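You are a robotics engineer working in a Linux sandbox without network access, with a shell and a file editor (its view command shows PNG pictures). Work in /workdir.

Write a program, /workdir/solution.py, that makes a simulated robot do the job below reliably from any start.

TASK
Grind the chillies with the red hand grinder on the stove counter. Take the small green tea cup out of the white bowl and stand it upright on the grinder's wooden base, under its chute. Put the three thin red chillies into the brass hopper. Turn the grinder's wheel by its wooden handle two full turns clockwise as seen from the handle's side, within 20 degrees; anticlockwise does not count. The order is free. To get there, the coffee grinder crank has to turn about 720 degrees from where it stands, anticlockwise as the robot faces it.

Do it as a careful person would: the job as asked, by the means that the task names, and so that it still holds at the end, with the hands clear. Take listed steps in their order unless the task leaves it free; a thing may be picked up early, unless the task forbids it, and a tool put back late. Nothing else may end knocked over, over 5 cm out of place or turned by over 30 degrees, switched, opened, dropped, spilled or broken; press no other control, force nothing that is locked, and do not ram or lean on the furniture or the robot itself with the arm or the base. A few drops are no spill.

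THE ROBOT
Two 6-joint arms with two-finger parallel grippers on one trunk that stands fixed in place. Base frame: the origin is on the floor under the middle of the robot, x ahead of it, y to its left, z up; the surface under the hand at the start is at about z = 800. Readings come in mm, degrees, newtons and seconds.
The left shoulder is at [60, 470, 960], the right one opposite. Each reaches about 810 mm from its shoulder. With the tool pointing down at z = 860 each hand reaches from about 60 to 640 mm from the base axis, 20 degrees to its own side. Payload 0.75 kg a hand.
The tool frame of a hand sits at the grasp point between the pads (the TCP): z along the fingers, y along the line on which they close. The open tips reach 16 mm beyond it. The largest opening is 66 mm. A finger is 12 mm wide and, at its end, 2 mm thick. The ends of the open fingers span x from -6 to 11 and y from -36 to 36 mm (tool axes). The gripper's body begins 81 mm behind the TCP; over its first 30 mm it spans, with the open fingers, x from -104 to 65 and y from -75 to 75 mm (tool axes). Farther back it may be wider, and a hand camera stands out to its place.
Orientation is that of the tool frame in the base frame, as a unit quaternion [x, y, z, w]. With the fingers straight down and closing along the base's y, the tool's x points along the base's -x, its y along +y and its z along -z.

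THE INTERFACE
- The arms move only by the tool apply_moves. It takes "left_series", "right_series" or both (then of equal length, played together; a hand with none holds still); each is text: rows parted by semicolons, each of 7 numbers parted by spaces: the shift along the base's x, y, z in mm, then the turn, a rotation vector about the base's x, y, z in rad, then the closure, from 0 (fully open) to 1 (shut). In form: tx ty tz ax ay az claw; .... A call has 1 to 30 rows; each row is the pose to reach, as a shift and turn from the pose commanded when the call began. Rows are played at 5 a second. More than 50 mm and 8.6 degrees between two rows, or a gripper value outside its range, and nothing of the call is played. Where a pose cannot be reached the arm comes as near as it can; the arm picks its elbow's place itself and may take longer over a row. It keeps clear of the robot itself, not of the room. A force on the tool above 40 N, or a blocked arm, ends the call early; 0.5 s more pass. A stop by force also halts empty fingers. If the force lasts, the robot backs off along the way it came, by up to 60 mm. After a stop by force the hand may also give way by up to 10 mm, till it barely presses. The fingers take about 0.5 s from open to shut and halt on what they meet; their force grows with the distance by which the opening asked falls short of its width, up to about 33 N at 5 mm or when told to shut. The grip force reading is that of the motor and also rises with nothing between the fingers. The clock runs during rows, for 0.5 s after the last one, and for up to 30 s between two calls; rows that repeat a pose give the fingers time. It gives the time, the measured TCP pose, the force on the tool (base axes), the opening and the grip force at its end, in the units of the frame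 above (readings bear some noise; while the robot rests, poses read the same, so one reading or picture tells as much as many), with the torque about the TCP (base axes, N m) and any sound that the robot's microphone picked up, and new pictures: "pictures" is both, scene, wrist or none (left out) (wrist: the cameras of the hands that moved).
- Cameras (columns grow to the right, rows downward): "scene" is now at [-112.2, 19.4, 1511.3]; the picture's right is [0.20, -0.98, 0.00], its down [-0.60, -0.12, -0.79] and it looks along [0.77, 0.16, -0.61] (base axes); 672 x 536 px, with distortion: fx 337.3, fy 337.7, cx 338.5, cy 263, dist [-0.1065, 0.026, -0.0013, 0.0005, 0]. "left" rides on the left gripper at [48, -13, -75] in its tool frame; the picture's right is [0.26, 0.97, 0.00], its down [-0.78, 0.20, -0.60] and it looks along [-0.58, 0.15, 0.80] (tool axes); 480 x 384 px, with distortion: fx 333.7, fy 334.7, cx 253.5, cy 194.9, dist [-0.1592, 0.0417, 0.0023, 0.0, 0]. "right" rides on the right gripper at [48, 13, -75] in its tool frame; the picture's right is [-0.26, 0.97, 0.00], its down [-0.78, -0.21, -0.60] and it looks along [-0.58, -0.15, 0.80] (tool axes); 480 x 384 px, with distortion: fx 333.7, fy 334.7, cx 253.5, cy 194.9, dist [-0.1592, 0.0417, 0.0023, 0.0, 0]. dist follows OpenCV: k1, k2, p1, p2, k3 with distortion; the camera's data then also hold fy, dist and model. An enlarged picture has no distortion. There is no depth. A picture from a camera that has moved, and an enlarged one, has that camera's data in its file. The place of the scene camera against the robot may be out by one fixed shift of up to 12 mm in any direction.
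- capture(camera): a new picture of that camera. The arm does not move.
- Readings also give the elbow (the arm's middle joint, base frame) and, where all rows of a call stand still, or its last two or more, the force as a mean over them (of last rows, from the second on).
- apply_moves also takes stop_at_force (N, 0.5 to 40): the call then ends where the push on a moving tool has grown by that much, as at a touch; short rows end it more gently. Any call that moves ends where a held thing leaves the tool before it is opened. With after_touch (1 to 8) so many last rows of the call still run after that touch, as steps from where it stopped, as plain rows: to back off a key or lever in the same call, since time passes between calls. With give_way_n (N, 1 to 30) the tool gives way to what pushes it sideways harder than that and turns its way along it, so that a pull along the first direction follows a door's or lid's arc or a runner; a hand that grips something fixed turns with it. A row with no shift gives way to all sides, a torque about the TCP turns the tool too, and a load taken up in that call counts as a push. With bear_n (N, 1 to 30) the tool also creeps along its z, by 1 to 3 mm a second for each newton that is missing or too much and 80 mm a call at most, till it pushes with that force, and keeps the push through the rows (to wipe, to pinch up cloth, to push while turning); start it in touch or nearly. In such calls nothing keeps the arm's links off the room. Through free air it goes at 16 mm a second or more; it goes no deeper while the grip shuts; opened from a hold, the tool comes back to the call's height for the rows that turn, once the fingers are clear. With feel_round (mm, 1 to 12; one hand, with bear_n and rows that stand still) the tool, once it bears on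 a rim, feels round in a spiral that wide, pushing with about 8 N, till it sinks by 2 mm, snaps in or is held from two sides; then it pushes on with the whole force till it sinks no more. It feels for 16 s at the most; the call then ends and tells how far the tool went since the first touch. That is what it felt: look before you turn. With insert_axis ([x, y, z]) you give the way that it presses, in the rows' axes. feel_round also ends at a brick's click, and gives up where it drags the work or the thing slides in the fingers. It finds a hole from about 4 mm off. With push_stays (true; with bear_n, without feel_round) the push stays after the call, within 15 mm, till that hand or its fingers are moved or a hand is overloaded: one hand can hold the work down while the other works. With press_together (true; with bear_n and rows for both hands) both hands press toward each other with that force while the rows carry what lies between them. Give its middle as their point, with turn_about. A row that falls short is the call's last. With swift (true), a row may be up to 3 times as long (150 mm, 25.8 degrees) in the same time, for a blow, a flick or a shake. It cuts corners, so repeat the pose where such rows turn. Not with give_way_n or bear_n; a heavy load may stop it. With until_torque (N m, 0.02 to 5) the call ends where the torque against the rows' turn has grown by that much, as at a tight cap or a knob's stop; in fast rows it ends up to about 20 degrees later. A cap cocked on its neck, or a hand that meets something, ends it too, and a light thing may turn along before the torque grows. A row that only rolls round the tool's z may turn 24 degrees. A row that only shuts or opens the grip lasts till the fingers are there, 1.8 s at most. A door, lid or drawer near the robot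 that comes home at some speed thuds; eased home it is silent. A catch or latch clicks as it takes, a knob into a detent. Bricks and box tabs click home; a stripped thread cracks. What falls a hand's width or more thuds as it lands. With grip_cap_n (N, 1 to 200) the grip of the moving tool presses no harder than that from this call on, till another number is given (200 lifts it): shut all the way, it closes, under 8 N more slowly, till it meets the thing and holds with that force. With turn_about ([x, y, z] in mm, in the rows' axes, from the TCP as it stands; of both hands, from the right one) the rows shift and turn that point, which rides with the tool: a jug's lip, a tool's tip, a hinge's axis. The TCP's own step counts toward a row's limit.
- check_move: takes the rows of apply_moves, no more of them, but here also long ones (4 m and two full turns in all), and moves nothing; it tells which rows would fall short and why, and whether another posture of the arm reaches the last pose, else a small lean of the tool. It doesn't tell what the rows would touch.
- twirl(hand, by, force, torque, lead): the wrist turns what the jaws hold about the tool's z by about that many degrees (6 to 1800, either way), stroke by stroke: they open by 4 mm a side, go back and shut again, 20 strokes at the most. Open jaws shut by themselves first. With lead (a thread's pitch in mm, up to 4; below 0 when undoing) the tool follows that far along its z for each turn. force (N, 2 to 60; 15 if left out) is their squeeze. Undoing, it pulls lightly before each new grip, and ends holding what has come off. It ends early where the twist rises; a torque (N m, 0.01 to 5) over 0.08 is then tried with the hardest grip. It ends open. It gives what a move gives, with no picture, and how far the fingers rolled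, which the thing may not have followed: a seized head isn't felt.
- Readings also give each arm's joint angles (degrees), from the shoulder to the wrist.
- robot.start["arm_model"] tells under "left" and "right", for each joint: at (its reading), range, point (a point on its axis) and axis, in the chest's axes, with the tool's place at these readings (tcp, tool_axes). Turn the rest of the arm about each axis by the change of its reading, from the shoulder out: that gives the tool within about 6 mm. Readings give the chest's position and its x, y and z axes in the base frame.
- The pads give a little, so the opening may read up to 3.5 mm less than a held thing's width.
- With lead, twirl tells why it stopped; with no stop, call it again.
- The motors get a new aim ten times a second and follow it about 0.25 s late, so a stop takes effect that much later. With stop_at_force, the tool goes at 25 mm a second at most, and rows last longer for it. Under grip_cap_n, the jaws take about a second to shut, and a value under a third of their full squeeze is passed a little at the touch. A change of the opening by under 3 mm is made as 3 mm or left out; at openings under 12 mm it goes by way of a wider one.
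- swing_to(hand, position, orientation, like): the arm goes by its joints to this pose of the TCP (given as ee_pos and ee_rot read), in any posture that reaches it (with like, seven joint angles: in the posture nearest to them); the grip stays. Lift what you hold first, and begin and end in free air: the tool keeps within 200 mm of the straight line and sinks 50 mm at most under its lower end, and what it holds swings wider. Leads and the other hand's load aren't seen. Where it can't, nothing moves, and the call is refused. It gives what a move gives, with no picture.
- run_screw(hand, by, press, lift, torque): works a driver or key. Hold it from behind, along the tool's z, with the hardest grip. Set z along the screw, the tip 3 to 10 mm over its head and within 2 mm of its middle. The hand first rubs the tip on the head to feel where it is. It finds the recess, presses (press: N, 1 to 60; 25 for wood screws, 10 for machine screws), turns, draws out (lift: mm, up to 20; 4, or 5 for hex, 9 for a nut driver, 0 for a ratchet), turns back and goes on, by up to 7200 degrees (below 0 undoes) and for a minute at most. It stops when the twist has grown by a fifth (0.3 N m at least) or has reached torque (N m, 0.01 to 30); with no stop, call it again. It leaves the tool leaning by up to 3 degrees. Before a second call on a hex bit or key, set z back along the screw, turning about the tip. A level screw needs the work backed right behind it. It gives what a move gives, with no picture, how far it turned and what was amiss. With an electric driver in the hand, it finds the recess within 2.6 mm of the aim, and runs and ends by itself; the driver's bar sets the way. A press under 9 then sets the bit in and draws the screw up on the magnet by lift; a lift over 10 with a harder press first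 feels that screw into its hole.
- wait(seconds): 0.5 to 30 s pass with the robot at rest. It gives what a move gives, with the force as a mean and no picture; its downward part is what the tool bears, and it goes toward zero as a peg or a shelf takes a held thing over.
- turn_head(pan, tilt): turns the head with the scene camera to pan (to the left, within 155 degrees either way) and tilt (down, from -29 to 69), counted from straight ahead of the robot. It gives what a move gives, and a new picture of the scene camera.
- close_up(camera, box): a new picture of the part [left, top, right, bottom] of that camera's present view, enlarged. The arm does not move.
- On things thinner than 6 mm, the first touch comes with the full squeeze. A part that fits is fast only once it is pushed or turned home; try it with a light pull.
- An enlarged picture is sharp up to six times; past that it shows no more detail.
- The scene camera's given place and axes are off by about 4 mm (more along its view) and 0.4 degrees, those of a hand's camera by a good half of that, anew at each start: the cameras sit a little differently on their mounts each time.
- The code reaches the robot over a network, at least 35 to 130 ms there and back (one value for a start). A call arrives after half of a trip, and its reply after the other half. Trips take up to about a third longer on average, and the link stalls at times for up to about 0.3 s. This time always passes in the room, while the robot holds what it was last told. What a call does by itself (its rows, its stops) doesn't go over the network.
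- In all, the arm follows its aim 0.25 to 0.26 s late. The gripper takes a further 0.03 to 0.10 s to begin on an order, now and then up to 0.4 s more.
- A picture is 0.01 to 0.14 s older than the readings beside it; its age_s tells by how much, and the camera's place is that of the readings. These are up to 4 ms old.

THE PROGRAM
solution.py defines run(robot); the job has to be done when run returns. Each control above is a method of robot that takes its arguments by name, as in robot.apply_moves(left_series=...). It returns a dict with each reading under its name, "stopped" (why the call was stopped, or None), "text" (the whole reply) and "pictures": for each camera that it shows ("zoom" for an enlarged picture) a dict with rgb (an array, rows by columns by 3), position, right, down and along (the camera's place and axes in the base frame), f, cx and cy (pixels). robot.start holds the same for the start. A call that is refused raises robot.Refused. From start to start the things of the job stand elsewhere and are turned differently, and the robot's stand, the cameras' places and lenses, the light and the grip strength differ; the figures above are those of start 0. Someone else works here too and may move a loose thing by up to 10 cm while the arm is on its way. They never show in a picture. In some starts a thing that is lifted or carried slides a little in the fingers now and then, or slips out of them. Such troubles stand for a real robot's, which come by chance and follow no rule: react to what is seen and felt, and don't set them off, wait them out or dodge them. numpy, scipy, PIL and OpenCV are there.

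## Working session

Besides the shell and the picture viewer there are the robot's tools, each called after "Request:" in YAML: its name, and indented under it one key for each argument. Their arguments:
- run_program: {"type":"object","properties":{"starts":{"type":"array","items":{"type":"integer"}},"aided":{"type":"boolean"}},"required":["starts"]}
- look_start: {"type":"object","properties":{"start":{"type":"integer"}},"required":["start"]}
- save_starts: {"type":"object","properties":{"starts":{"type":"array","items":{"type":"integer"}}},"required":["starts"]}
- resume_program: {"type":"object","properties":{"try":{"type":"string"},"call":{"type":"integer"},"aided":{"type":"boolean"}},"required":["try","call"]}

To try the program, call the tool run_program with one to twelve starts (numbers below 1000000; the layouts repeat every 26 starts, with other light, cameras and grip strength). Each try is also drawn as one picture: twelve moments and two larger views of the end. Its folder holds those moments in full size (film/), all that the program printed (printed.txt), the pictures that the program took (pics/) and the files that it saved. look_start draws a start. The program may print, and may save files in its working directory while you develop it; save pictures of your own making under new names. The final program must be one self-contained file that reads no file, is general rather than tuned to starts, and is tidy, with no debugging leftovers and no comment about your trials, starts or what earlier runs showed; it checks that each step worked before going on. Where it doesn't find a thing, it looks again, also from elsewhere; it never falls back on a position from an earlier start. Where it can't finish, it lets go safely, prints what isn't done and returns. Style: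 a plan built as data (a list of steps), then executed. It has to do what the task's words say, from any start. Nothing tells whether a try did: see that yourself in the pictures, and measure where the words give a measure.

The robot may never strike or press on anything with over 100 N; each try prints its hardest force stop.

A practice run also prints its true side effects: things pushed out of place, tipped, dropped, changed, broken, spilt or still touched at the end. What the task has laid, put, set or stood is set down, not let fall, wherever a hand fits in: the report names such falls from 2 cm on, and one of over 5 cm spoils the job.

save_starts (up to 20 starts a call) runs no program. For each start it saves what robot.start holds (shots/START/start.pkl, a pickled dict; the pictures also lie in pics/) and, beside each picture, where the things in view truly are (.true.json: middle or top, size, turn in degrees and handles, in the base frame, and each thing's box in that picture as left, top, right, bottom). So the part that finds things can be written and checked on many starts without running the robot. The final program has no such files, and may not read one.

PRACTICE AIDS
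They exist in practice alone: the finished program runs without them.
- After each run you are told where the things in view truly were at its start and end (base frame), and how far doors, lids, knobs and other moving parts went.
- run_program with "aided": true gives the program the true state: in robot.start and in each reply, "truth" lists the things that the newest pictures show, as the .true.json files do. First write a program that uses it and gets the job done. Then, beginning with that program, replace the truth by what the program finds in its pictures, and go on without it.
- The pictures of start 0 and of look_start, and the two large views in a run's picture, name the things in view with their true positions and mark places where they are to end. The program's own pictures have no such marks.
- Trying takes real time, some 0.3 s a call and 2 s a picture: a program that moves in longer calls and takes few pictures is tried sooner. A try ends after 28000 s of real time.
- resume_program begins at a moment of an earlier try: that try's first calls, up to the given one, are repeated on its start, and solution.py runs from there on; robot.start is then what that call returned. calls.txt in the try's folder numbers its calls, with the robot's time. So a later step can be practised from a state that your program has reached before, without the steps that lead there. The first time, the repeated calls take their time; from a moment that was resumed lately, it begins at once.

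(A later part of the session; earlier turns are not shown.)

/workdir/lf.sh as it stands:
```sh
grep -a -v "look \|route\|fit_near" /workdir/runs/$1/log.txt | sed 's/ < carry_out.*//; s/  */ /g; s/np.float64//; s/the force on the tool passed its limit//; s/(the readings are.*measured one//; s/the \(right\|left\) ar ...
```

```bash
cd /workdir; sort -n /tmp/mem.txt | tail -1; pkill -f "seq 1 900"; awk '$1>=70 && $1<=112' runs/023_start139/log.txt | grep -av "STOP\|route\|fit_near" | sed 's/ < carry_out.*//; s/  */ /g; s/np.float64//; s/the force on the tool passed its limit//; s/(the readings are.*measured one//' | cut -c1-170 | uniq | head -50; grep -a survey runs/023_start139/log.txt; echo; grep -a -A14 "prepare.* way \[[0-9]*, [0-9]*, [34][0-9]\] " runs/022_start113/log.txt | grep -av "route\|fit_near"| sed 's/  */ /g' | cut -c1-150
```

```text
 72 172 look right sightings 6 err [-7.4 8.8 -2.3 -0.4 -0.5 0.6 0.6 -0.4 -3.1] nudge [-0.2 -2.1 3. ] 
 73 176 settle at [ 477.4 -85.8 1090.4] off [ 0.5 -0.3 0.9] f [3. 1.7 7.5] 
 74 178 settle at [ 484.3 -80. 1056.8] off [-1.1 0.9 2.3] f [2.6 2. 8.6] 
 75 180 grip ('right', (20,), 19.8) (4s)
 76 183 FORCE right [-17.2, -16.4, -15.6]
 76 183 prepare right 32.2 way [49, 0, 35] z [ 72 20 -65] at [ 720 -181 855] onward (array([449.4, 125.7, 800. ]), array([0., 0., 1.])) (19s)
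 77 198 grip ('right', (66.0,), 66.0) (28s)
 80 203 look right sightings 6 err [-7.4 8.8 -2.3 -0.4 -0.5 0.6 0.6 -0.4 -3.1] nudge [-0.2 -2.1 3. ] 
 80 203 find_cup True [ 734.3 -182.5 814. ] 
 81 207 FORCE right [-28.7, -12.3, 1.6]
 83 209 FORCE right [26.1, 12.2, -6.6]
 85 211 settle at [ 714.8 -187.9 869.9] off [-0.1 0.5 0.9] f [-3.6 -2.4 -8.8] (9s)
 86 211 look right sightings 6 err [-7.4 8.8 -2.3 -0.4 -0.5 0.6 0.6 -0.4 -3.1] nudge [-0.2 -2.1 3. ] 
 86 211 find_cup True [ 742.6 -183. 814. ] 
 87 213 FORCE right [-32.9, -14.8, 3.1]
 88 214 FORCE right [-29.6, -12.8, 6.1]
 89 216 FORCE right [32.5, 17.1, -4.3]
 90 217 TROUBLE the right arm was stopped: stopped in row 2 (right hand):  at 40 N  < play < settle < go < take_cup < stand_cup
 92 219 FORCE right [-32.4, -15.0, 2.3]
 92 219 TROUBLE the right arm was stopped: stopped in row 4 (right hand):  at 40 N  < play < follow < go < withdraw < back_off < recover
 92 219 prepare right 29.5 way [52, 180, 35] z [ 78 7 -61] at [ 735 -183 851] onward (array([449.4, 125.7, 800. ]), array([0., 0., 1.])) (26s)
 96 242 look right sightings 7 err [-7.9 8.1 -2.2 -0.4 -0.4 0.5 0.5 -0.4 -3. ] nudge [-0.5 -0.2 -0. ] 
 96 242 find_cup True [ 726. -193.1 814. ] 
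101 249 settle at [ 701.7 -195.3 864.9] off [ 0.2 -0.8 1.8] f [-9. -7.1 9.4] (13s)
102 249 look right sightings 7 err [-7.9 8.1 -2.2 -0.4 -0.4 0.5 0.5 -0.4 -3. ] nudge [-0.5 -0.2 -0. ] 
102 249 find_cup True [ 724.1 -194.6 814. ] 
102 249 TROUBLE the cup has been moved < take_cup < stand_cup
103 251 TROUBLE no hand gets there < prepare < take_cup < stand_cup
104 283 TROUBLE no hand gets there < prepare < take_cup < stand_cup
112 319 find_chillies [] 
112 319 TROUBLE no hand gets there < prepare < take_cup < stand_cup
 10     1 survey [479.4 -54.3 800. ] -180.4 angle 1.1167181804776192 lift -11.5 jars [[773, 110, 1027], [761, -584, 1045]] bowl [ 720.5 -178.7  800. ] (28s)

 80 188 prepare right 22.2 way [49, 0, 35] z [ 72 21 -65] at [ 719 -186 855] onward (array([414.6, 122.5, 800. ]), array([0., 0., 1.])) (14s)
 81 203 grip ('right', (66.0,), 65.9) (30s)
 84 208 look right sightings 7 err [-11.3 3.5 -3.6 -0.3 -0.3 0.3 0.6 -0.3 -2.6] nudge [ 0.4 -0. 0.2] 
 84 208 find_cup True [ 721.6 -185.6 814. ] 
 85 211 FORCE right [-26.3, -12.0, 1.0]
 87 213 FORCE right [28.3, 14.1, -5.9]
 89 215 FORCE right [-24.5, -13.6, 1.7]
 89 215 settle at [ 702.2 -191.3 869.9] off [ 0.5 -0.6 1.8] f [-24.5 -13.6 1.7] (11s)
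 90 215 look right sightings 7 err [-11.3 3.5 -3.6 -0.3 -0.3 0.3 0.6 -0.3 -2.6] nudge [ 0.4 -0. 0.2] 
 90 215 find_cup True [ 721.7 -184.9 814. ] 
 91 217 FORCE right [-29.1, -13.8, 4.9]
 92 218 FORCE right [-28.0, -13.3, 7.5]
 95 221 settle at [ 718.2 -185.9 855.5] off [-0.5 0.1 4.1] f [-12. -6. 10.] (14s)
--
110 253 prepare left 2.0 way [46, 0, 35] z [-49 -52 -69] at [418 123 841] onward None 
113 266 grip ('left', (66.0,), 65.6) 
116 271 look left sightings 5 err [-10.4 -0.4 -5.5 1.5 -0.3 -0.2 -3.7 -0. -2.1] nudge [ 0.4 0.4 -0.1] 
116 271 find_cup True [415.6 120.9 800. ] 
121 279 settle at [428.8 134.8 856.9] off [ 1. 0.6 -0.4] f [-0.5 2.2 -7. ] (13s)
122 279 look left sightings 6 err [-10.4 -0.4 -5.5 1.5 -0.3 -0.2 -3.7 -0. -2.1] nudge [-0.1 -0. -0.2] 
122 279 find_cup True [415.9 121.7 800. ] 
123 282 settle at [418.2 124.1 841.7] off [ 0.5 -0.1 -0.4] f [ 4.1 -0.2 4.6] 
124 283 grip ('left', (0, 18), 57.6) (5s)
128 287 look left sightings 6 err [-10.4 -0.4 -5.5 1.5 -0.3 -0.2 -3.7 -0. -2.1] nudge [-0.1 -0. -0.2] 
```

```bash
cd /workdir && sh lf.sh 023_start155 1 400 190 | grep -a "TROUBLE\|find_chillies\|prepare\|survey" | head -32; echo; grep -a "fit_near\|TROUBLE the grinder\|find_cup\|prepare.* way \[[0-9]*, [0-9]*, [34][0-9]\] " runs/023_start145/log.txt | sed 's/ < carry_out.*//; s/  */ /g' | cut -c1-120 | awk '$1>=95 && $1<=185'
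```

```text
 10 1 find_chillies ['[463.2 215.9] 73 True', '[ 620.4 -191.4] 12 True', '[ 484.8 -273.7] 122 True'] 
 10 1 survey [488.2 -8.8 800. ] -47.3 angle -0.22980962693691254 lift -4.0 jars [[790, 163, 1027], [788, -539, 1045]] bowl [ 741.9 -131. 800. ] (24s)
 17 25 prepare right 14.5 way [20, 180, -18, 32] z [ 30 23 -92] at [ 597 -198 818] onward None (60s)
 20 33 find_chillies ['[ 566.7 -161.2] 7 True', '[463.2 215.9] 73 True', '[ 484.8 -273.7] 122 True'] 
 20 33 TROUBLE the chilli does not lie as expected < find_again < take_chilli < feed_chilli
 20 33 prepare right 12.0 way [20, 180, -18, 32] z [-18 28 -93] at [ 497 -293 816] onward None 
 47 106 prepare left 8.5 way [0, 180, -18, 32] z [ 0 0 -100] at [457 196 816] onward None (76s)
 50 115 find_chillies ['[ 566.7 -161.2] 7 True'] 
 50 115 TROUBLE the chilli does not lie as expected < find_again < take_chilli < feed_chilli
 50 115 prepare right 19.8 way [30, 0, -18, 32] z [ 47 21 -85] at [ 545 -165 820] onward None (5s)
 85 177 find_chillies ['[463.2 215.9] 73 True'] 
 85 177 prepare left 7.8 way [0, 180, -18, 32] z [ 0 0 -100] at [457 196 816] onward None 
 88 187 find_chillies [] 
 88 187 TROUBLE the chilli does not lie as expected < find_again < take_chilli < feed_chilli
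 96 192 find_chillies ['[463.2 215.9] 73 True'] 
 96 192 prepare left 9.0 way [0, 180, -18, 32] z [ 0 0 -100] at [457 196 816] onward None (7s)
 99 202 find_chillies [] 
 99 202 TROUBLE the chilli does not lie as expected < find_again < take_chilli < feed_chilli
107 208 find_chillies ['[463.2 215.9] 73 True'] 
107 208 prepare left 9.7 way [10, 180, -18, 32] z [ 5 16 -98] at [456 194 816] onward None (4s)
110 218 find_chillies [] 
110 218 TROUBLE the chilli does not lie as expected < find_again < take_chilli < feed_chilli
118 223 find_chillies ['[463.2 215.9] 73 True'] 
118 223 prepare left 8.3 way [10, 180, -18, 32] z [ 5 16 -98] at [456 194 816] onward None (4s)
135 262 prepare right 21.4 way [55, 0, 43] z [ 70 41 -57] at [ 740 -134 863] onward None 
168 316 find_chillies [] 
170 316 prepare 114 r69:30/15 r129:30/120 r159:30/150 r209:30/180 r269:30/210 r329:30/255 r399:45/345 r469:30/75 r519:30/150 r569:30/180 r619:30/210 r669:30/240 r719:30/300 
266 547 TROUBLE stopped in row 8 (right hand):  at 40 N  < play < follow < stroke < turn_wheel
274 556 prepare 37 r571:30/180 r631:30/210 r691:30/255 r719:45/345 
282 574 TROUBLE stopped in row 4 (right hand):  at 40 N  < play < follow < go < withdraw < stroke
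286 577 prepare 25 r630:30/210 r690:30/255 r719:45/345 
324 651 find_chillies [] 

 95 224 fit_near 0.78 [395.6 64.2 800. ] -28.4 
105 246 fit_near 0.79 [395.6 64.2 800. ] -28.4 
110 255 prepare right 10.5 way [37, 0, 39] z [ 51 30 -79] at [639 -81 860] onward None 
114 268 fit_near 0.78 [395.5 64.1 800. ] -28.4 
115 268 find_cup True [641.1 -78.3 814. ] 
121 276 find_cup True [643.7 -77.4 814. ] 
128 291 fit_near 0.70 [400.2 64.3 800. ] -25.5 
128 291 TROUBLE the grinder has been moved < expect_grinder < leave_cup < stand_cup
130 292 fit_near 0.72 [395.5 64.5 800. ] -28.8 
130 292 TROUBLE the grinder has been moved < expect_grinder < leave_cup < stand_cup
132 293 fit_near 0.70 [399. 64.3 800. ] -26.3 
132 293 TROUBLE the grinder has been moved < expect_grinder < leave_cup < stand_cup
134 298 fit_near 0.80 [395.6 64.2 800. ] -28.4 
134 298 TROUBLE the grinder has been moved < expect_grinder < leave_cup < stand_cup
136 300 fit_near 0.78 [395.6 64.2 800. ] -28.4 
143 310 find_cup True [ 483.1 -204.3 800. ] 
143 310 prepare right 0.4 way [46, 0, 35] z [ 63 -33 -69] at [ 480 -202 841] onward None (7s)
145 317 fit_near 0.78 [395.6 64.2 800. ] -28.4 
146 317 find_cup True [ 483.6 -204.1 800. ] 
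148 320 find_cup True [ 484.3 -204.8 800. ] 
157 333 fit_near 0.75 [395.5 64.3 800. ] -28.7 
164 343 find_cup True [371.2 18.7 818. ] 
166 350 fit_near 0.80 [395.6 64.2 800. ] -28.4 
172 350 find_cup True [369.6 18.1 818. ] 
173 350 fit_near 0.78 [395.7 64.2 800. ] -28.4 
179 390 fit_near 0.77 [395.6 64.3 800. ] -28.5 
```

```bash
cd /workdir; ls; wc -l dev/[a-z]_*.py; cat mk.sh; ls runs | tail -30
```

```text
__pycache__
dev
dev_old
dev_v2
e1.py
e10.py
e11.py
e12.py
e13.py
e2.py
e3.py
e4.py
e5.py
e6.py
e7.py
e8.py
e9.py
ed.py
lf.sh
lg.sh
m0.png
m1.png
mem.py
mk.sh
o1.txt
o2.txt
o_0.txt
o_15.txt
o_18.txt
o_23.txt
o_5.txt
o_6.txt
pics
pn.py
res10.pkl
res4.pkl
rp.py
runs
sheet.py
shots
solution.py
start0
t1.py
t10.py
t11.py
t12.py
t13.py
t14.py
t15.py
t16.py
t17.py
t18.py
t19.py
t2.py
t20.py
t21.py
t22.py
t23.py
t24.py
t25.py
t26.py
t27.py
t28.py
t29.py
t3.py
t30.py
t31.py
t32.py
t33.py
t34.py
t35.py
t36.py
t37.py
t4.py
t5.py
t6.py
t7.py
t8.py
t9.py
    79 dev/a_head.py
   154 dev/b_view.py
   255 dev/c_things.py
   320 dev/d_loose.py
   255 dev/e_arm.py
   344 dev/f_world.py
   204 dev/g_scene.py
   358 dev/h_plan.py
   592 dev/i_job.py
  2561 total
cd /workdir; cat dev/[a-z]_*.py > solution.py; [ "$1" = final ] || cat dev/zdebug.py >> solution.py; [ -z "$2" ] || cat dev/$2 >> solution.py; python3 -m py_compile solution.py
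021_start41
021_start42
021_start43
021_start48
021_start51
021_start84
022_start104
022_start105
022_start106
022_start109
022_start111
022_start113
022_start114
022_start122
022_start123
022_start124
022_start127
022_start128
023_start130
023_start131
023_start136
023_start139
023_start144
023_start145
023_start146
023_start149
023_start150
023_start151
023_start153
023_start155
```

```bash
cd /workdir; cat dev/i_job.py
```

```text
# ---------------------------------------------------------------- the job

class Hold:
    """A thing between an arm's fingers: its grasp, balls that cover it, and the step that leaves it somewhere."""

    def __init__(self, take, load, widths, leave):
        self.arm, self.way, self.onward = take.arm, take.way, take.onward
        self.load, self.widths, self.leave = load, widths, leave
        self.troubles = 0

    @property
    def there(self):
        return self.widths[0] < self.arm.width < self.widths[1]

    @property
    def given_up(self):
        return self.troubles > 2

    def check(self):
        if not self.there:
            raise Trouble("the fingers hold nothing")


class Job:
    """The steps of the job, and the checks that tell whether they have worked."""

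    CHILLIES, TURN, MOST_SLIDES = 3, 720.0, 3
    ASIDE = [(-5, 30, 50, 0, 100, 0), (0, -75, 150, 0, 75, 0)]

    def __init__(self, robot):
        self.arms = [Arm(robot, hand) for hand in HANDS]
        self.scene = Scene(robot, self.arms)
        self.held = self.goal = self.home = self.last_seen = None
        self.fed = self.misses = self.vain_searches = self.slides = 0
        self.slips, self.doubt, self.untouched = [], 180, False

    @property
    def world(self):
        return self.scene.world

    # -- moving about

    def move(self, arm, q, load=None, steady=False):
        arm.follow(self.world.route(arm, q, arm.width, load, steady), 18.0 if steady else 24.0)

    def withdraw(self, arm, distance):
        arm.go(arm.tcp - distance * arm.tool[:, 2])

    def park(self, but=None):
        for arm in self.arms:
            if arm is not but and np.abs(arm.q - arm.rest).max() > 4:
                self.move(arm, arm.rest)

    def parked(self):
        return all(np.abs(arm.q - arm.rest).max() <= 4 for arm in self.arms)

    def calibrate(self, arm):
        """An arm that is new to the job learns its errors over the bare counter; tells whether it did so now."""
        world, before = self.world, len(arm.looked)
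        spots = free_spots(world, 55)
        order = norm(spots - world.grinder.origin) + 2 * np.abs(norm(spots - arm.shoulder) - 500)
        spots = spread_out(spots[order.argsort()], 7)
        while len(arm.sightings) < 3 and len(arm.looked) < len(spots):
            self.park(but=arm)
            tilts = [(0, 20, 40), (25, 35)][len(arm.looked) % 2]
            cost, q = vantage(world, arm, ring(spots[len(arm.looked)], 40, 6), tilts)
            self.move(arm, q if cost < NEVER / 2 else arm.rest)
            arm.look(self.scene.counter)
        if not arm.sightings:
            raise Trouble(f"the {arm.hand} hand's camera does not find the counter", 4)
        return len(arm.looked) > before

    def look_at(self, spots, tilts=(0, 20, 40)):
        """A picture of these spots from one of the hands' cameras."""
        while True:
            options = [(*vantage(self.world, arm, spots, tilts), arm) for arm in self.arms]
            cost, q, arm = min(options, key=lambda option: option[0] + 2 * (not option[2].sightings))
            if cost > NEVER / 2:
                raise Trouble("no hand can look there")
            if not self.calibrate(arm):
                self.park(but=arm)
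                self.move(arm, q)
                if arm.width < OPENING - 3:
                    arm.grip(OPENING)
                return arm.look(self.scene.counter)

    def prepare(self, planner, limit=np.inf):
        """A plan for arms whose errors are known. If it costs more than limit, the grinder is first slid elsewhere."""
        plan = planner(self.world, True)
        while plan.cost < NEVER / 2 and any([self.calibrate(arm) for arm in plan.arms]):
            plan = planner(self.world, True)
        target = plan.cost > limit and self.slides < self.MOST_SLIDES and plan_room(self.world, planner, plan.cost)
        if target:
            self.home, self.slides = self.home or self.world.grinder, self.slides + 1
            self.drag_grinder(target)
            return self.prepare(planner, NEVER / 2)
        if plan.cost > NEVER / 2:
            raise Trouble("no hand gets there", 3)
        return plan

    def reach(self, arm, q, width):
        """Brings the open hand close to a thing."""
        self.untouched = False
        self.park(but=arm)
        if abs(arm.width - width) > 3:
            arm.grip(width)
        self.move(arm, q)
        self.expect_grinder()

    def expect_grinder(self):
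        if self.scene.check_grinder():
            raise Trouble("the grinder has been moved")

    # -- mishaps

    def recover(self):
        """After a mishap, opens a hand that carries nothing and draws it back."""
        for arm in self.arms:
            try:
                if self.held and self.held.arm is arm:
                    self.held.troubles += 1
                    if self.held.there:
                        continue
                    self.slips.append(arm.tcp)
                    self.held, self.last_seen = None, arm.tcp
                    arm.go(arm.tcp - 25 * arm.tool[:, 2] + 15 * UP)
                if arm.claw == 1:
                    arm.relax()
                    arm.grip(min(OPENING, max(arm.width + 26, 32)))
                if self.surveyed():
                    self.back_off(arm)
            except Trouble as trouble:
                print(f"While drawing back: {trouble}.")

    def back_off(self, arm):
        """Draws a hand that is close to something back along its fingers, if that gives it more room."""
        distances = (0, 45, 80)
        poses = np.array([arm.nearest(arm.tcp - back * arm.tool[:, 2], arm.tool, arm.q) for back in distances])
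        back = distances[np.minimum(self.world.clearance(arm, poses, arm.width), 14).argmax()]
        if back:
            self.withdraw(arm, back)

    def let_go(self):
        """Sets down what a hand still carries: on a free spot, or else on whatever lies beneath it."""
        held = self.held
        try:
            held.troubles = np.inf
            held.leave()
        except Trouble:
            self.recover()
        if self.held:
            arm, self.held = held.arm, None
            path = np.array([arm.nearest(arm.tcp - down * UP, arm.tool, arm.q) for down in range(0, 400, 3)])
            free = self.world.clearance(arm, path, arm.width, load=held.load) > -1
            try:
                arm.follow(path[:max(free.argmin(), 1)], 4.0, stop_at_force=20.0)
            except Trouble as trouble:
                print(f"While setting it down: {trouble}.")
            self.recover()

    # -- looking

    def survey(self):
        """Finds the grinder, moves an arm that hides the counter around it aside, and maps the counter."""
        grinder = self.scene.face_grinder()
        view = self.scene.wide
        pixels = view.project(np.vstack([ring(grinder.origin + z * UP, r, 24)
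                                         for z, r in ((0, 130), (0, 250), (0, 330), (160, 90), (270, 60))])[None])
        for arm in self.arms:
            poses = [arm.rest, *np.array(self.ASIDE, float)]
            hides = [view.sample(ball_shadow(view, *body_balls(arm, q)), pixels).mean() for q in poses]
            if min(hides) < hides[0] - 0.06:
                arm.rest = poses[np.argmin(hides)]
                arm.follow([arm.rest])
        self.scene.whole()
        self.scene.survey(grinder)

    def surveyed(self):
        return self.world is not None and self.world.clutter is not None

    def search(self, found, find):
        """Looks over the counter with the scene camera, then with the hands' cameras; tells whether it found something.

        The hands look where the thing was last seen and into the hidden parts, and everywhere once that was in vain."""
        world, scene = self.world, self.scene
        self.park()
        scene.check_grinder()
        find(scene.tiles())
        x, y = grid(*[np.arange(-480, 481, 16)] * 2)
        spots = world.grinder.origin + np.c_[x, y, 0 * x]
        spots[:, 2] = [world.floor(spot) for spot in spots]
        depth = world.clutter.depth(spots)
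        spots = spots[(world.distance(spots + 8 * UP, ("counter", "cup")) > 3) & (depth > 10) & (depth < 400)]
        start = world.grinder.origin if self.last_seen is None else self.last_seen
        spots = spots[scene.out_of_sight(scene.wide, spots) | (norm((spots - start)[:, :2]) < 60)
                      | (self.vain_searches > 0)]
        for _ in range(8):
            if found() or not len(spots):
                break
            near = np.array([norm(spots - spot) < 70 for spot in spots])
            group = near[(near.sum(1) - 0.15 * norm((spots - start)[:, :2])).argmax()]
            try:
                view = self.look_at(spots[group][::1 + group.sum() // 16])
                find([view])
                group |= ~scene.out_of_sight(view, spots) & (norm(spots - view.position) < 420)
            except Trouble:
                self.recover()
            spots = spots[~group]
        self.vain_searches = 0 if found() else self.vain_searches + 1
        return bool(found())

    def look_over(self):
        """Looks whether the grinder and the cup are where they should be, and whether a chilli is left over."""
        world, scene = self.world, self.scene
        self.park()
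        scene.check_grinder()
        views, stood = scene.tiles(), self.cup_stands()
        scene.find_chillies(views)
        if stood and not (scene.find_cup(views) and self.cup_stands()):
            if not scene.find_cup([self.look_at(world.cup_goal().hoops(4))]):
                world.cup, world.cup_fell = None, True
        self.untouched = True

    def looked_over(self):
        return self.untouched

    # -- the cup

    def find_cup(self):
        if not self.search(self.cup_found, self.scene.find_cup):
            raise Trouble("the cup is nowhere to be seen", 4)

    def cup_found(self):
        return self.world.cup is not None

    def stand_cup(self):
        if self.held is None:
            self.take_cup()
        if self.held:
            self.leave_cup()

    def take_cup(self):
        world, scene = self.world, self.scene
        if not self.cup_found():
            return self.find_cup()
        if not world.cup.upright:
            scene.find_cup([self.look_at(world.cup.hoops(4))])
        if world.cup.lying:
            return self.right_cup()
        take = self.prepare(lambda supposed, thorough: plan_cup(supposed, thorough, self.misses), NEVER / 2)
        arm, planned = take.arm, world.cup
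        self.last_seen, self.misses = planned.foot, self.misses + 1
        self.reach(arm, take.q[0], OPENING)
        for place in take.places[2:4]:
            view = arm.look(scene.counter)
            if not scene.find_cup([view]) and not scene.glimpse_cup(view):
                world.cup = None
                raise Trouble("the cup is no longer there")
            shift = world.cup.top - planned.top
            if norm(shift) > 20 or world.cup.axis @ planned.axis < 0.97:
                raise Trouble("the cup has been moved")
            arm.go(place + shift, take.tool, 6.0, within=1.0)
        cup, world.cup, world.cup_fell = world.cup, None, True
        if not 50 < arm.grip(0, 18) < 63:
            arm.grip(OPENING)
            self.withdraw(arm, 60)
            raise Trouble("the fingers did not close on the cup")
        self.held = Hold(take, cup_load(cup, arm.tcp, arm.tool), (48, 63), self.leave_cup)
        arm.go(take.places[4] + shift, take.tool, 8.0)
        self.held.check()
        self.misses = 0

    def right_cup(self):
        """Tips a cup that has fallen on its side back on its foot."""
        world = self.world
        stroke = self.prepare(lambda supposed, _: plan_righting(supposed, self.misses))
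        self.reach(stroke.arm, stroke.q[0], 14.0)
        self.last_seen, self.misses, world.cup = world.cup.middle, self.misses + 1, None
        stroke.arm.look(self.scene.counter)
        stroke.arm.go(stroke.places[1], stroke.tool, 6.0, within=2.0)
        for place in stroke.places[2:]:
            stroke.arm.go(place, stroke.tool, 4.0)

    def leave_cup(self):
        """Stands the cup in the hand under the chute, or on the counter if it has to be taken again from there."""
        world, held = self.world, self.held
        arm, goals = held.arm, [held.onward or world.cup_goal()]
        if held.given_up:
            goals += cup_beds(world, 10)
        leave = cheapest(cup_leave(world, arm, held.way, goal) for goal in goals)
        if leave.cost > NEVER / 2:
            raise Trouble("the hand cannot stand the cup there")
        self.move(arm, leave.q[5], held.load, steady=True)
        held.check()
        self.expect_grinder()
        arm.look(self.scene.counter)
        arm.go(leave.places[4], leave.tool, 8.0, within=2.0)
        arm.go(leave.places[3] - 2 * UP, leave.tool, 2.5)
        self.held, self.last_seen = None, leave.onward.foot
        world.cup, world.cup_fell = leave.onward, False
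        arm.grip(OPENING)
        arm.go(leave.places[0], leave.tool, 6.0)
        if not self.scene.find_cup([arm.look(self.scene.counter)]):
            world.cup, world.cup_fell = None, True

    def cup_stands(self):
        cup = self.world.cup
        return cup is not None and cup.upright and norm(cup.foot - self.world.cup_goal().foot) < 13

    # -- the chillies

    def feed_chilli(self):
        if self.held is None:
            self.take_chilli() if self.world.chillies else self.find_chilli()
        if self.held:
            self.leave_chilli()

    def find_chilli(self):
        """Searches for a chilli. One that slipped right above the hopper and lies nowhere around has fallen into it."""
        world = self.world
        if self.search(lambda: world.chillies, self.scene.find_chillies):
            return
        column = world.grinder.world(Grinder.COLUMN)
        others = [place for place in self.slips if norm((place - column)[:2]) > 110 or place[2] < COUNTER + 230]
        if len(others) == len(self.slips):
            raise Trouble("no more chillies are to be seen", 7)
        self.fed, self.slips = self.fed + len(self.slips) - len(others), others

    def next_chilli(self):
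        """The chilli to take next; one that was seen only in part is looked at first."""
        world = self.world
        chilli = min(world.chillies, key=lambda c: (c.put_off, not c.whole, -world.grinder.distance(c.middle)))
        chilli.put_off += 1
        if chilli.whole:
            return chilli
        world.chillies.remove(chilli)
        self.scene.find_chillies([self.look_at(ring(chilli.middle, 35, 8))])
        near = [c for c in world.chillies if norm(c.middle - chilli.middle) < 45]
        if not near:
            raise Trouble("what looked like a chilli is none")
        near[0].put_off = chilli.put_off
        return near[0]

    def take_chilli(self):
        world, scene = self.world, self.scene
        planned, misses = self.next_chilli(), self.misses
        take = self.prepare(lambda supposed, thorough: plan_chilli(supposed, thorough, planned, misses),
                            NEVER / 2 if planned.put_off > 1 else np.inf)
        arm, (tilt, roll, hold, width) = take.arm, take.way
        self.last_seen, self.misses = planned.middle, misses + 1
        self.reach(arm, take.q[0], OPENING if world.clearance(arm, take.q[0], OPENING) > 12 else width)
        shift = self.find_again(planned, arm.look(scene.counter), either_way=misses > 0)
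        arm.grip(width)
        arm.go(take.places[1] + shift, take.tool, 10.0, within=2.5)
        self.touch_down(arm, take.places[2] + shift, take.tool, misses)
        sink = (width - 17) / 2 * abs(take.tool[2, 1])
        if sink > 1:
            arm.grip(17)
            self.touch_down(arm, take.places[2] + shift - sink * UP, take.tool, misses)
        if not 2.5 < arm.grip(0, 10) < 14:
            raise Trouble("the fingers did not close on the chilli")
        world.chillies.remove(planned)
        self.held = Hold(take, chilli_load(tilt, roll, hold), (2.5, 14), self.leave_chilli)
        arm.go(arm.tcp - 40 * take.tool[:, 2] + 8 * UP, take.tool, 8.0)
        self.held.check()
        self.misses = 0

    def find_again(self, chilli, view, either_way):
        """How far from its expected place a chilli lies in a view from close by."""
        for seen in sorted(self.scene.chillies_in(view, pieces=True), key=lambda c: norm(c.middle - chilli.middle))[:1]:
            shift, facing = seen.middle - chilli.middle, seen.way @ chilli.way
            if not seen.whole and norm(shift) < 30:
                shift = shift - chilli.way * (shift @ chilli.way)
            if norm(shift) < 18 and (abs(facing) if either_way or not seen.whole else facing) > 0.96:
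                return shift
        self.world.chillies.remove(chilli)
        self.scene.find_chillies([view])
        raise Trouble("the chilli does not lie as expected")

    @staticmethod
    def touch_down(arm, place, tool, misses):
        """Brings the finger tips to the counter, where they are to stay without pressing on it."""
        depths = (2, 4) if misses else (2,)
        arm.go(place - UP, tool, 4.0)
        for depth in depths:
            if arm.force[2] < 13:
                arm.settle(place - depth * UP, tool, 2.5, tries=1)
        arm.go(np.r_[place[:2], max(arm.tcp[2], place[2] - depths[-1]) + 0.7], tool, 1.0)

    def leave_chilli(self):
        held = self.held
        if held.given_up:
            self.lay_chilli(chilli_beds(self.world, 5))
        elif held.onward:
            self.lay_chilli([held.onward])
        else:
            self.drop_chilli()

    def lay_chilli(self, beds):
        """Lays the chilli in the hand on the counter, to be taken again from there."""
        held = self.held
        arm, ways = held.arm, [chilli_leave(self.world, held.arm, held.way, bed) for bed in beds]
        if not ways or cheapest(ways).cost > NEVER / 2:
            raise Trouble("the hand cannot lay the chilli down")
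        leave = cheapest(ways)
        self.move(arm, leave.q[0], held.load)
        held.check()
        arm.look(self.scene.counter)
        arm.go(leave.places[-1] + 2 * UP, leave.tool, 6.0)
        self.held = None
        self.world.chillies.append(leave.onward)
        arm.grip(26)
        arm.go(leave.places[0], leave.tool)

    def drop_chilli(self):
        """Lays the chilli in the hand into the hopper."""
        held = self.held
        arm, drop = held.arm, Hopper(self.world, held.arm).drop(held.load)
        if drop.cost > NEVER / 2:
            raise Trouble("the hopper is out of reach")
        self.move(arm, drop.q[0], held.load)
        held.check()
        self.expect_grinder()
        arm.look(self.scene.counter)
        arm.go(drop.places[1], drop.tool, 8.0, within=2.5)
        held.check()
        try:
            arm.go(drop.places[2], drop.tool, 5.0, within=3.0, tries=1)
        except Trouble:
            fall = placed(held.load, arm.tcp, arm.tool)[:, 2].mean() - COUNTER - Hopper.REST
            if norm(arm.tcp - drop.places[2]) > 40 or (held.there and fall > Hopper.FALL):
                raise
        self.held, self.fed = None, self.fed + 1
        arm.grip(20)
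        arm.go(drop.places[0], drop.tool, 8.0)

    def chillies_fed(self):
        return self.fed >= self.CHILLIES and not any(chilli.whole for chilli in self.world.chillies)

    # -- the wheel

    def read_wheel(self):
        """Measures the wheel's angle, near the one that it should have; tells whether that worked."""
        grinder = self.world.grinder
        around = np.arange(0, 360, 45) if grinder.angle is None else grinder.angle + np.arange(-40, 41, 20)
        view = self.scene.zoom(grinder.world(Grinder.HUB), 170)
        for looks_left in (3, 2, 1, 0):
            angle = crank_angle(view, arm_shadow(view, self.arms), grinder, self.doubt)
            if angle is not None:
                grinder.angle, self.doubt = angle, 30
                return True
            if looks_left:
                tilts = (0, 20, 40) if looks_left == 2 else (40, 60)
                view = self.look_at(grinder.world(grinder.crank(around, Grinder.GRIP)), tilts)
        return False

    def find_handle(self):
        if self.world.grinder.angle is None and not self.read_wheel():
            raise Trouble("the wheel's handle is not to be seen")
        self.goal, self.doubt = self.world.grinder.angle + self.TURN, 30

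    def handle_found(self):
        return self.goal is not None

    def turn_wheel(self):
        if not self.handle_found():
            self.find_handle()
        self.scene.check_grinder()
        self.read_wheel()
        if self.wheel_turned():
            return
        strokes = self.prepare(lambda supposed, _: Strokes(supposed, self.goal), 125)
        for stroke in strokes.run:
            self.stroke(strokes, *stroke)
        self.park()
        self.read_wheel()

    def stroke(self, strokes, arm, flip, way, first, last):
        """Takes the handle at one angle, leads it to another and lets go."""
        angles = np.linspace(first, last, 2 + int(abs(last - first) / 4))
        tcps, tools = strokes.pose(way, angles)
        path = arm.solve(tcps, tools, flip)[0]
        self.reach(arm, arm.solve(tcps[0] - Strokes.BACK * tools[0, :, 2], tools[0], flip)[0], Strokes.OPENING)
        self.doubt = 60
        arm.go(tcps[0], tools[0], 8.0, within=1.5)
        if not 17 < arm.grip(0, 12) < 28:
            raise Trouble("the fingers did not close on the handle")
        try:
            for part in np.array_split(path[1:], 1 + len(path) // 18):
                arm.follow(part, 10.0)
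                if not 17 < arm.width < 28:
                    raise Trouble("the handle slipped out of the fingers")
        except Trouble:
            last = angles[norm(tcps - arm.tcp).argmin()]
            raise
        finally:
            self.world.grinder.angle = last
        self.doubt = 30
        arm.grip(Strokes.OPENING)
        self.withdraw(arm, Strokes.BACK)

    def wheel_turned(self):
        return self.goal is not None and self.doubt <= 30 and -10 < self.world.grinder.angle - self.goal < 14

    # -- the grinder's place

    def drag_grinder(self, target):
        """Takes the grinder by its column and slides it along the counter, aiming beyond by what the soft arm lags."""
        drag = self.prepare(lambda supposed, _: plan_drag(supposed, target, self.misses))
        arm, start, self.misses = drag.arm, self.world.grinder, self.misses + 1
        self.reach(arm, drag.q[0], OPENING)
        arm.look(self.scene.counter)
        arm.go(drag.places[-1], drag.tool, 6.0, within=2.0)
        if not 35 < arm.grip(0) < 50:
            raise Trouble("the fingers did not close on the grinder's column")
        tcp, tool = arm.pose(arm.q)
        place, turned = target.world(start.local(drag.places[-1])), target.axes @ start.axes.T @ drag.tool
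        try:
            arm.go(place, turned, 4.0)
            short = (place - arm.tcp) * (1, 1, 0)
            arm.go(place + short * 35 / max(norm(short), 35), turned, 4.0)
        finally:
            self.world.place_grinder(start.moved(arm.tcp - tcp, wrap(bearing(arm.tool[:, 1]) - bearing(tool[:, 1]))))
            arm.relax()
            arm.grip(OPENING)
            self.withdraw(arm, 80)
        self.misses = 0
        self.park()
        if not self.scene.check_grinder(anew=True):
            raise Trouble("the grinder is not seen well enough")

    def put_back(self):
        self.drag_grinder(self.home)

    def grinder_back(self):
        home, grinder = self.home, self.world.grinder
        return home is None or (norm(grinder.origin - home.origin) < 30 and abs(wrap(grinder.yaw - home.yaw)) < 20)


# ---------------------------------------------------------------- the plan

# Each step: what it is for, the action, the check that it has worked, and how many tries it may take.
SURVEY = ("survey the counter", Job.survey, Job.surveyed, 3)
FEED = ("put the chillies into the hopper", Job.feed_chilli, Job.chillies_fed, 20)
STAND = ("stand the cup under the chute", Job.stand_cup, Job.cup_stands, 12)
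TURN = ("turn the wheel twice", Job.turn_wheel, Job.wheel_turned, 10)
PUT_BACK = ("put the grinder back", Job.put_back, Job.grinder_back, 6)
LOOK_OVER = ("look the work over", Job.look_over, Job.looked_over, 2)
PARK = ("draw the hands back", Job.park, Job.parked, 3)

PLAN = [
    SURVEY,
    ("find the wheel's handle", Job.find_handle, Job.handle_found, 2),
    ("find the cup", Job.find_cup, Job.cup_found, 6),
    FEED,
    STAND,
    LOOK_OVER,
    FEED,
    STAND,
    TURN,
    PUT_BACK,
    LOOK_OVER,
    STAND,
    PARK,
]


def carry_out(job, name, action, check, tries):
    """Repeats a step's action until its check holds or its tries are used up; a fit that breaks down costs a try."""
    while tries > 0 and not (job.held is None and check(job)):
        try:
            action(job)
            tries -= 1
        except (Trouble, ValueError, cv2.error) as trouble:
            print(f"While trying to {name}: {trouble}.")
            tries -= getattr(trouble, "weight", 1)
            job.recover()
    if job.held:
        job.let_go()


def run(robot):
    job = Job(robot)
    for step in PLAN:
        carry_out(job, *step)
        if not job.surveyed():
            print("Not done: the grinder was not found, so nothing was touched.")
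            return
    for name, _, check, _ in (FEED, STAND, TURN, PUT_BACK, PARK):
        print(("Done: " if check(job) else "Not done: ") + name + ".")
```

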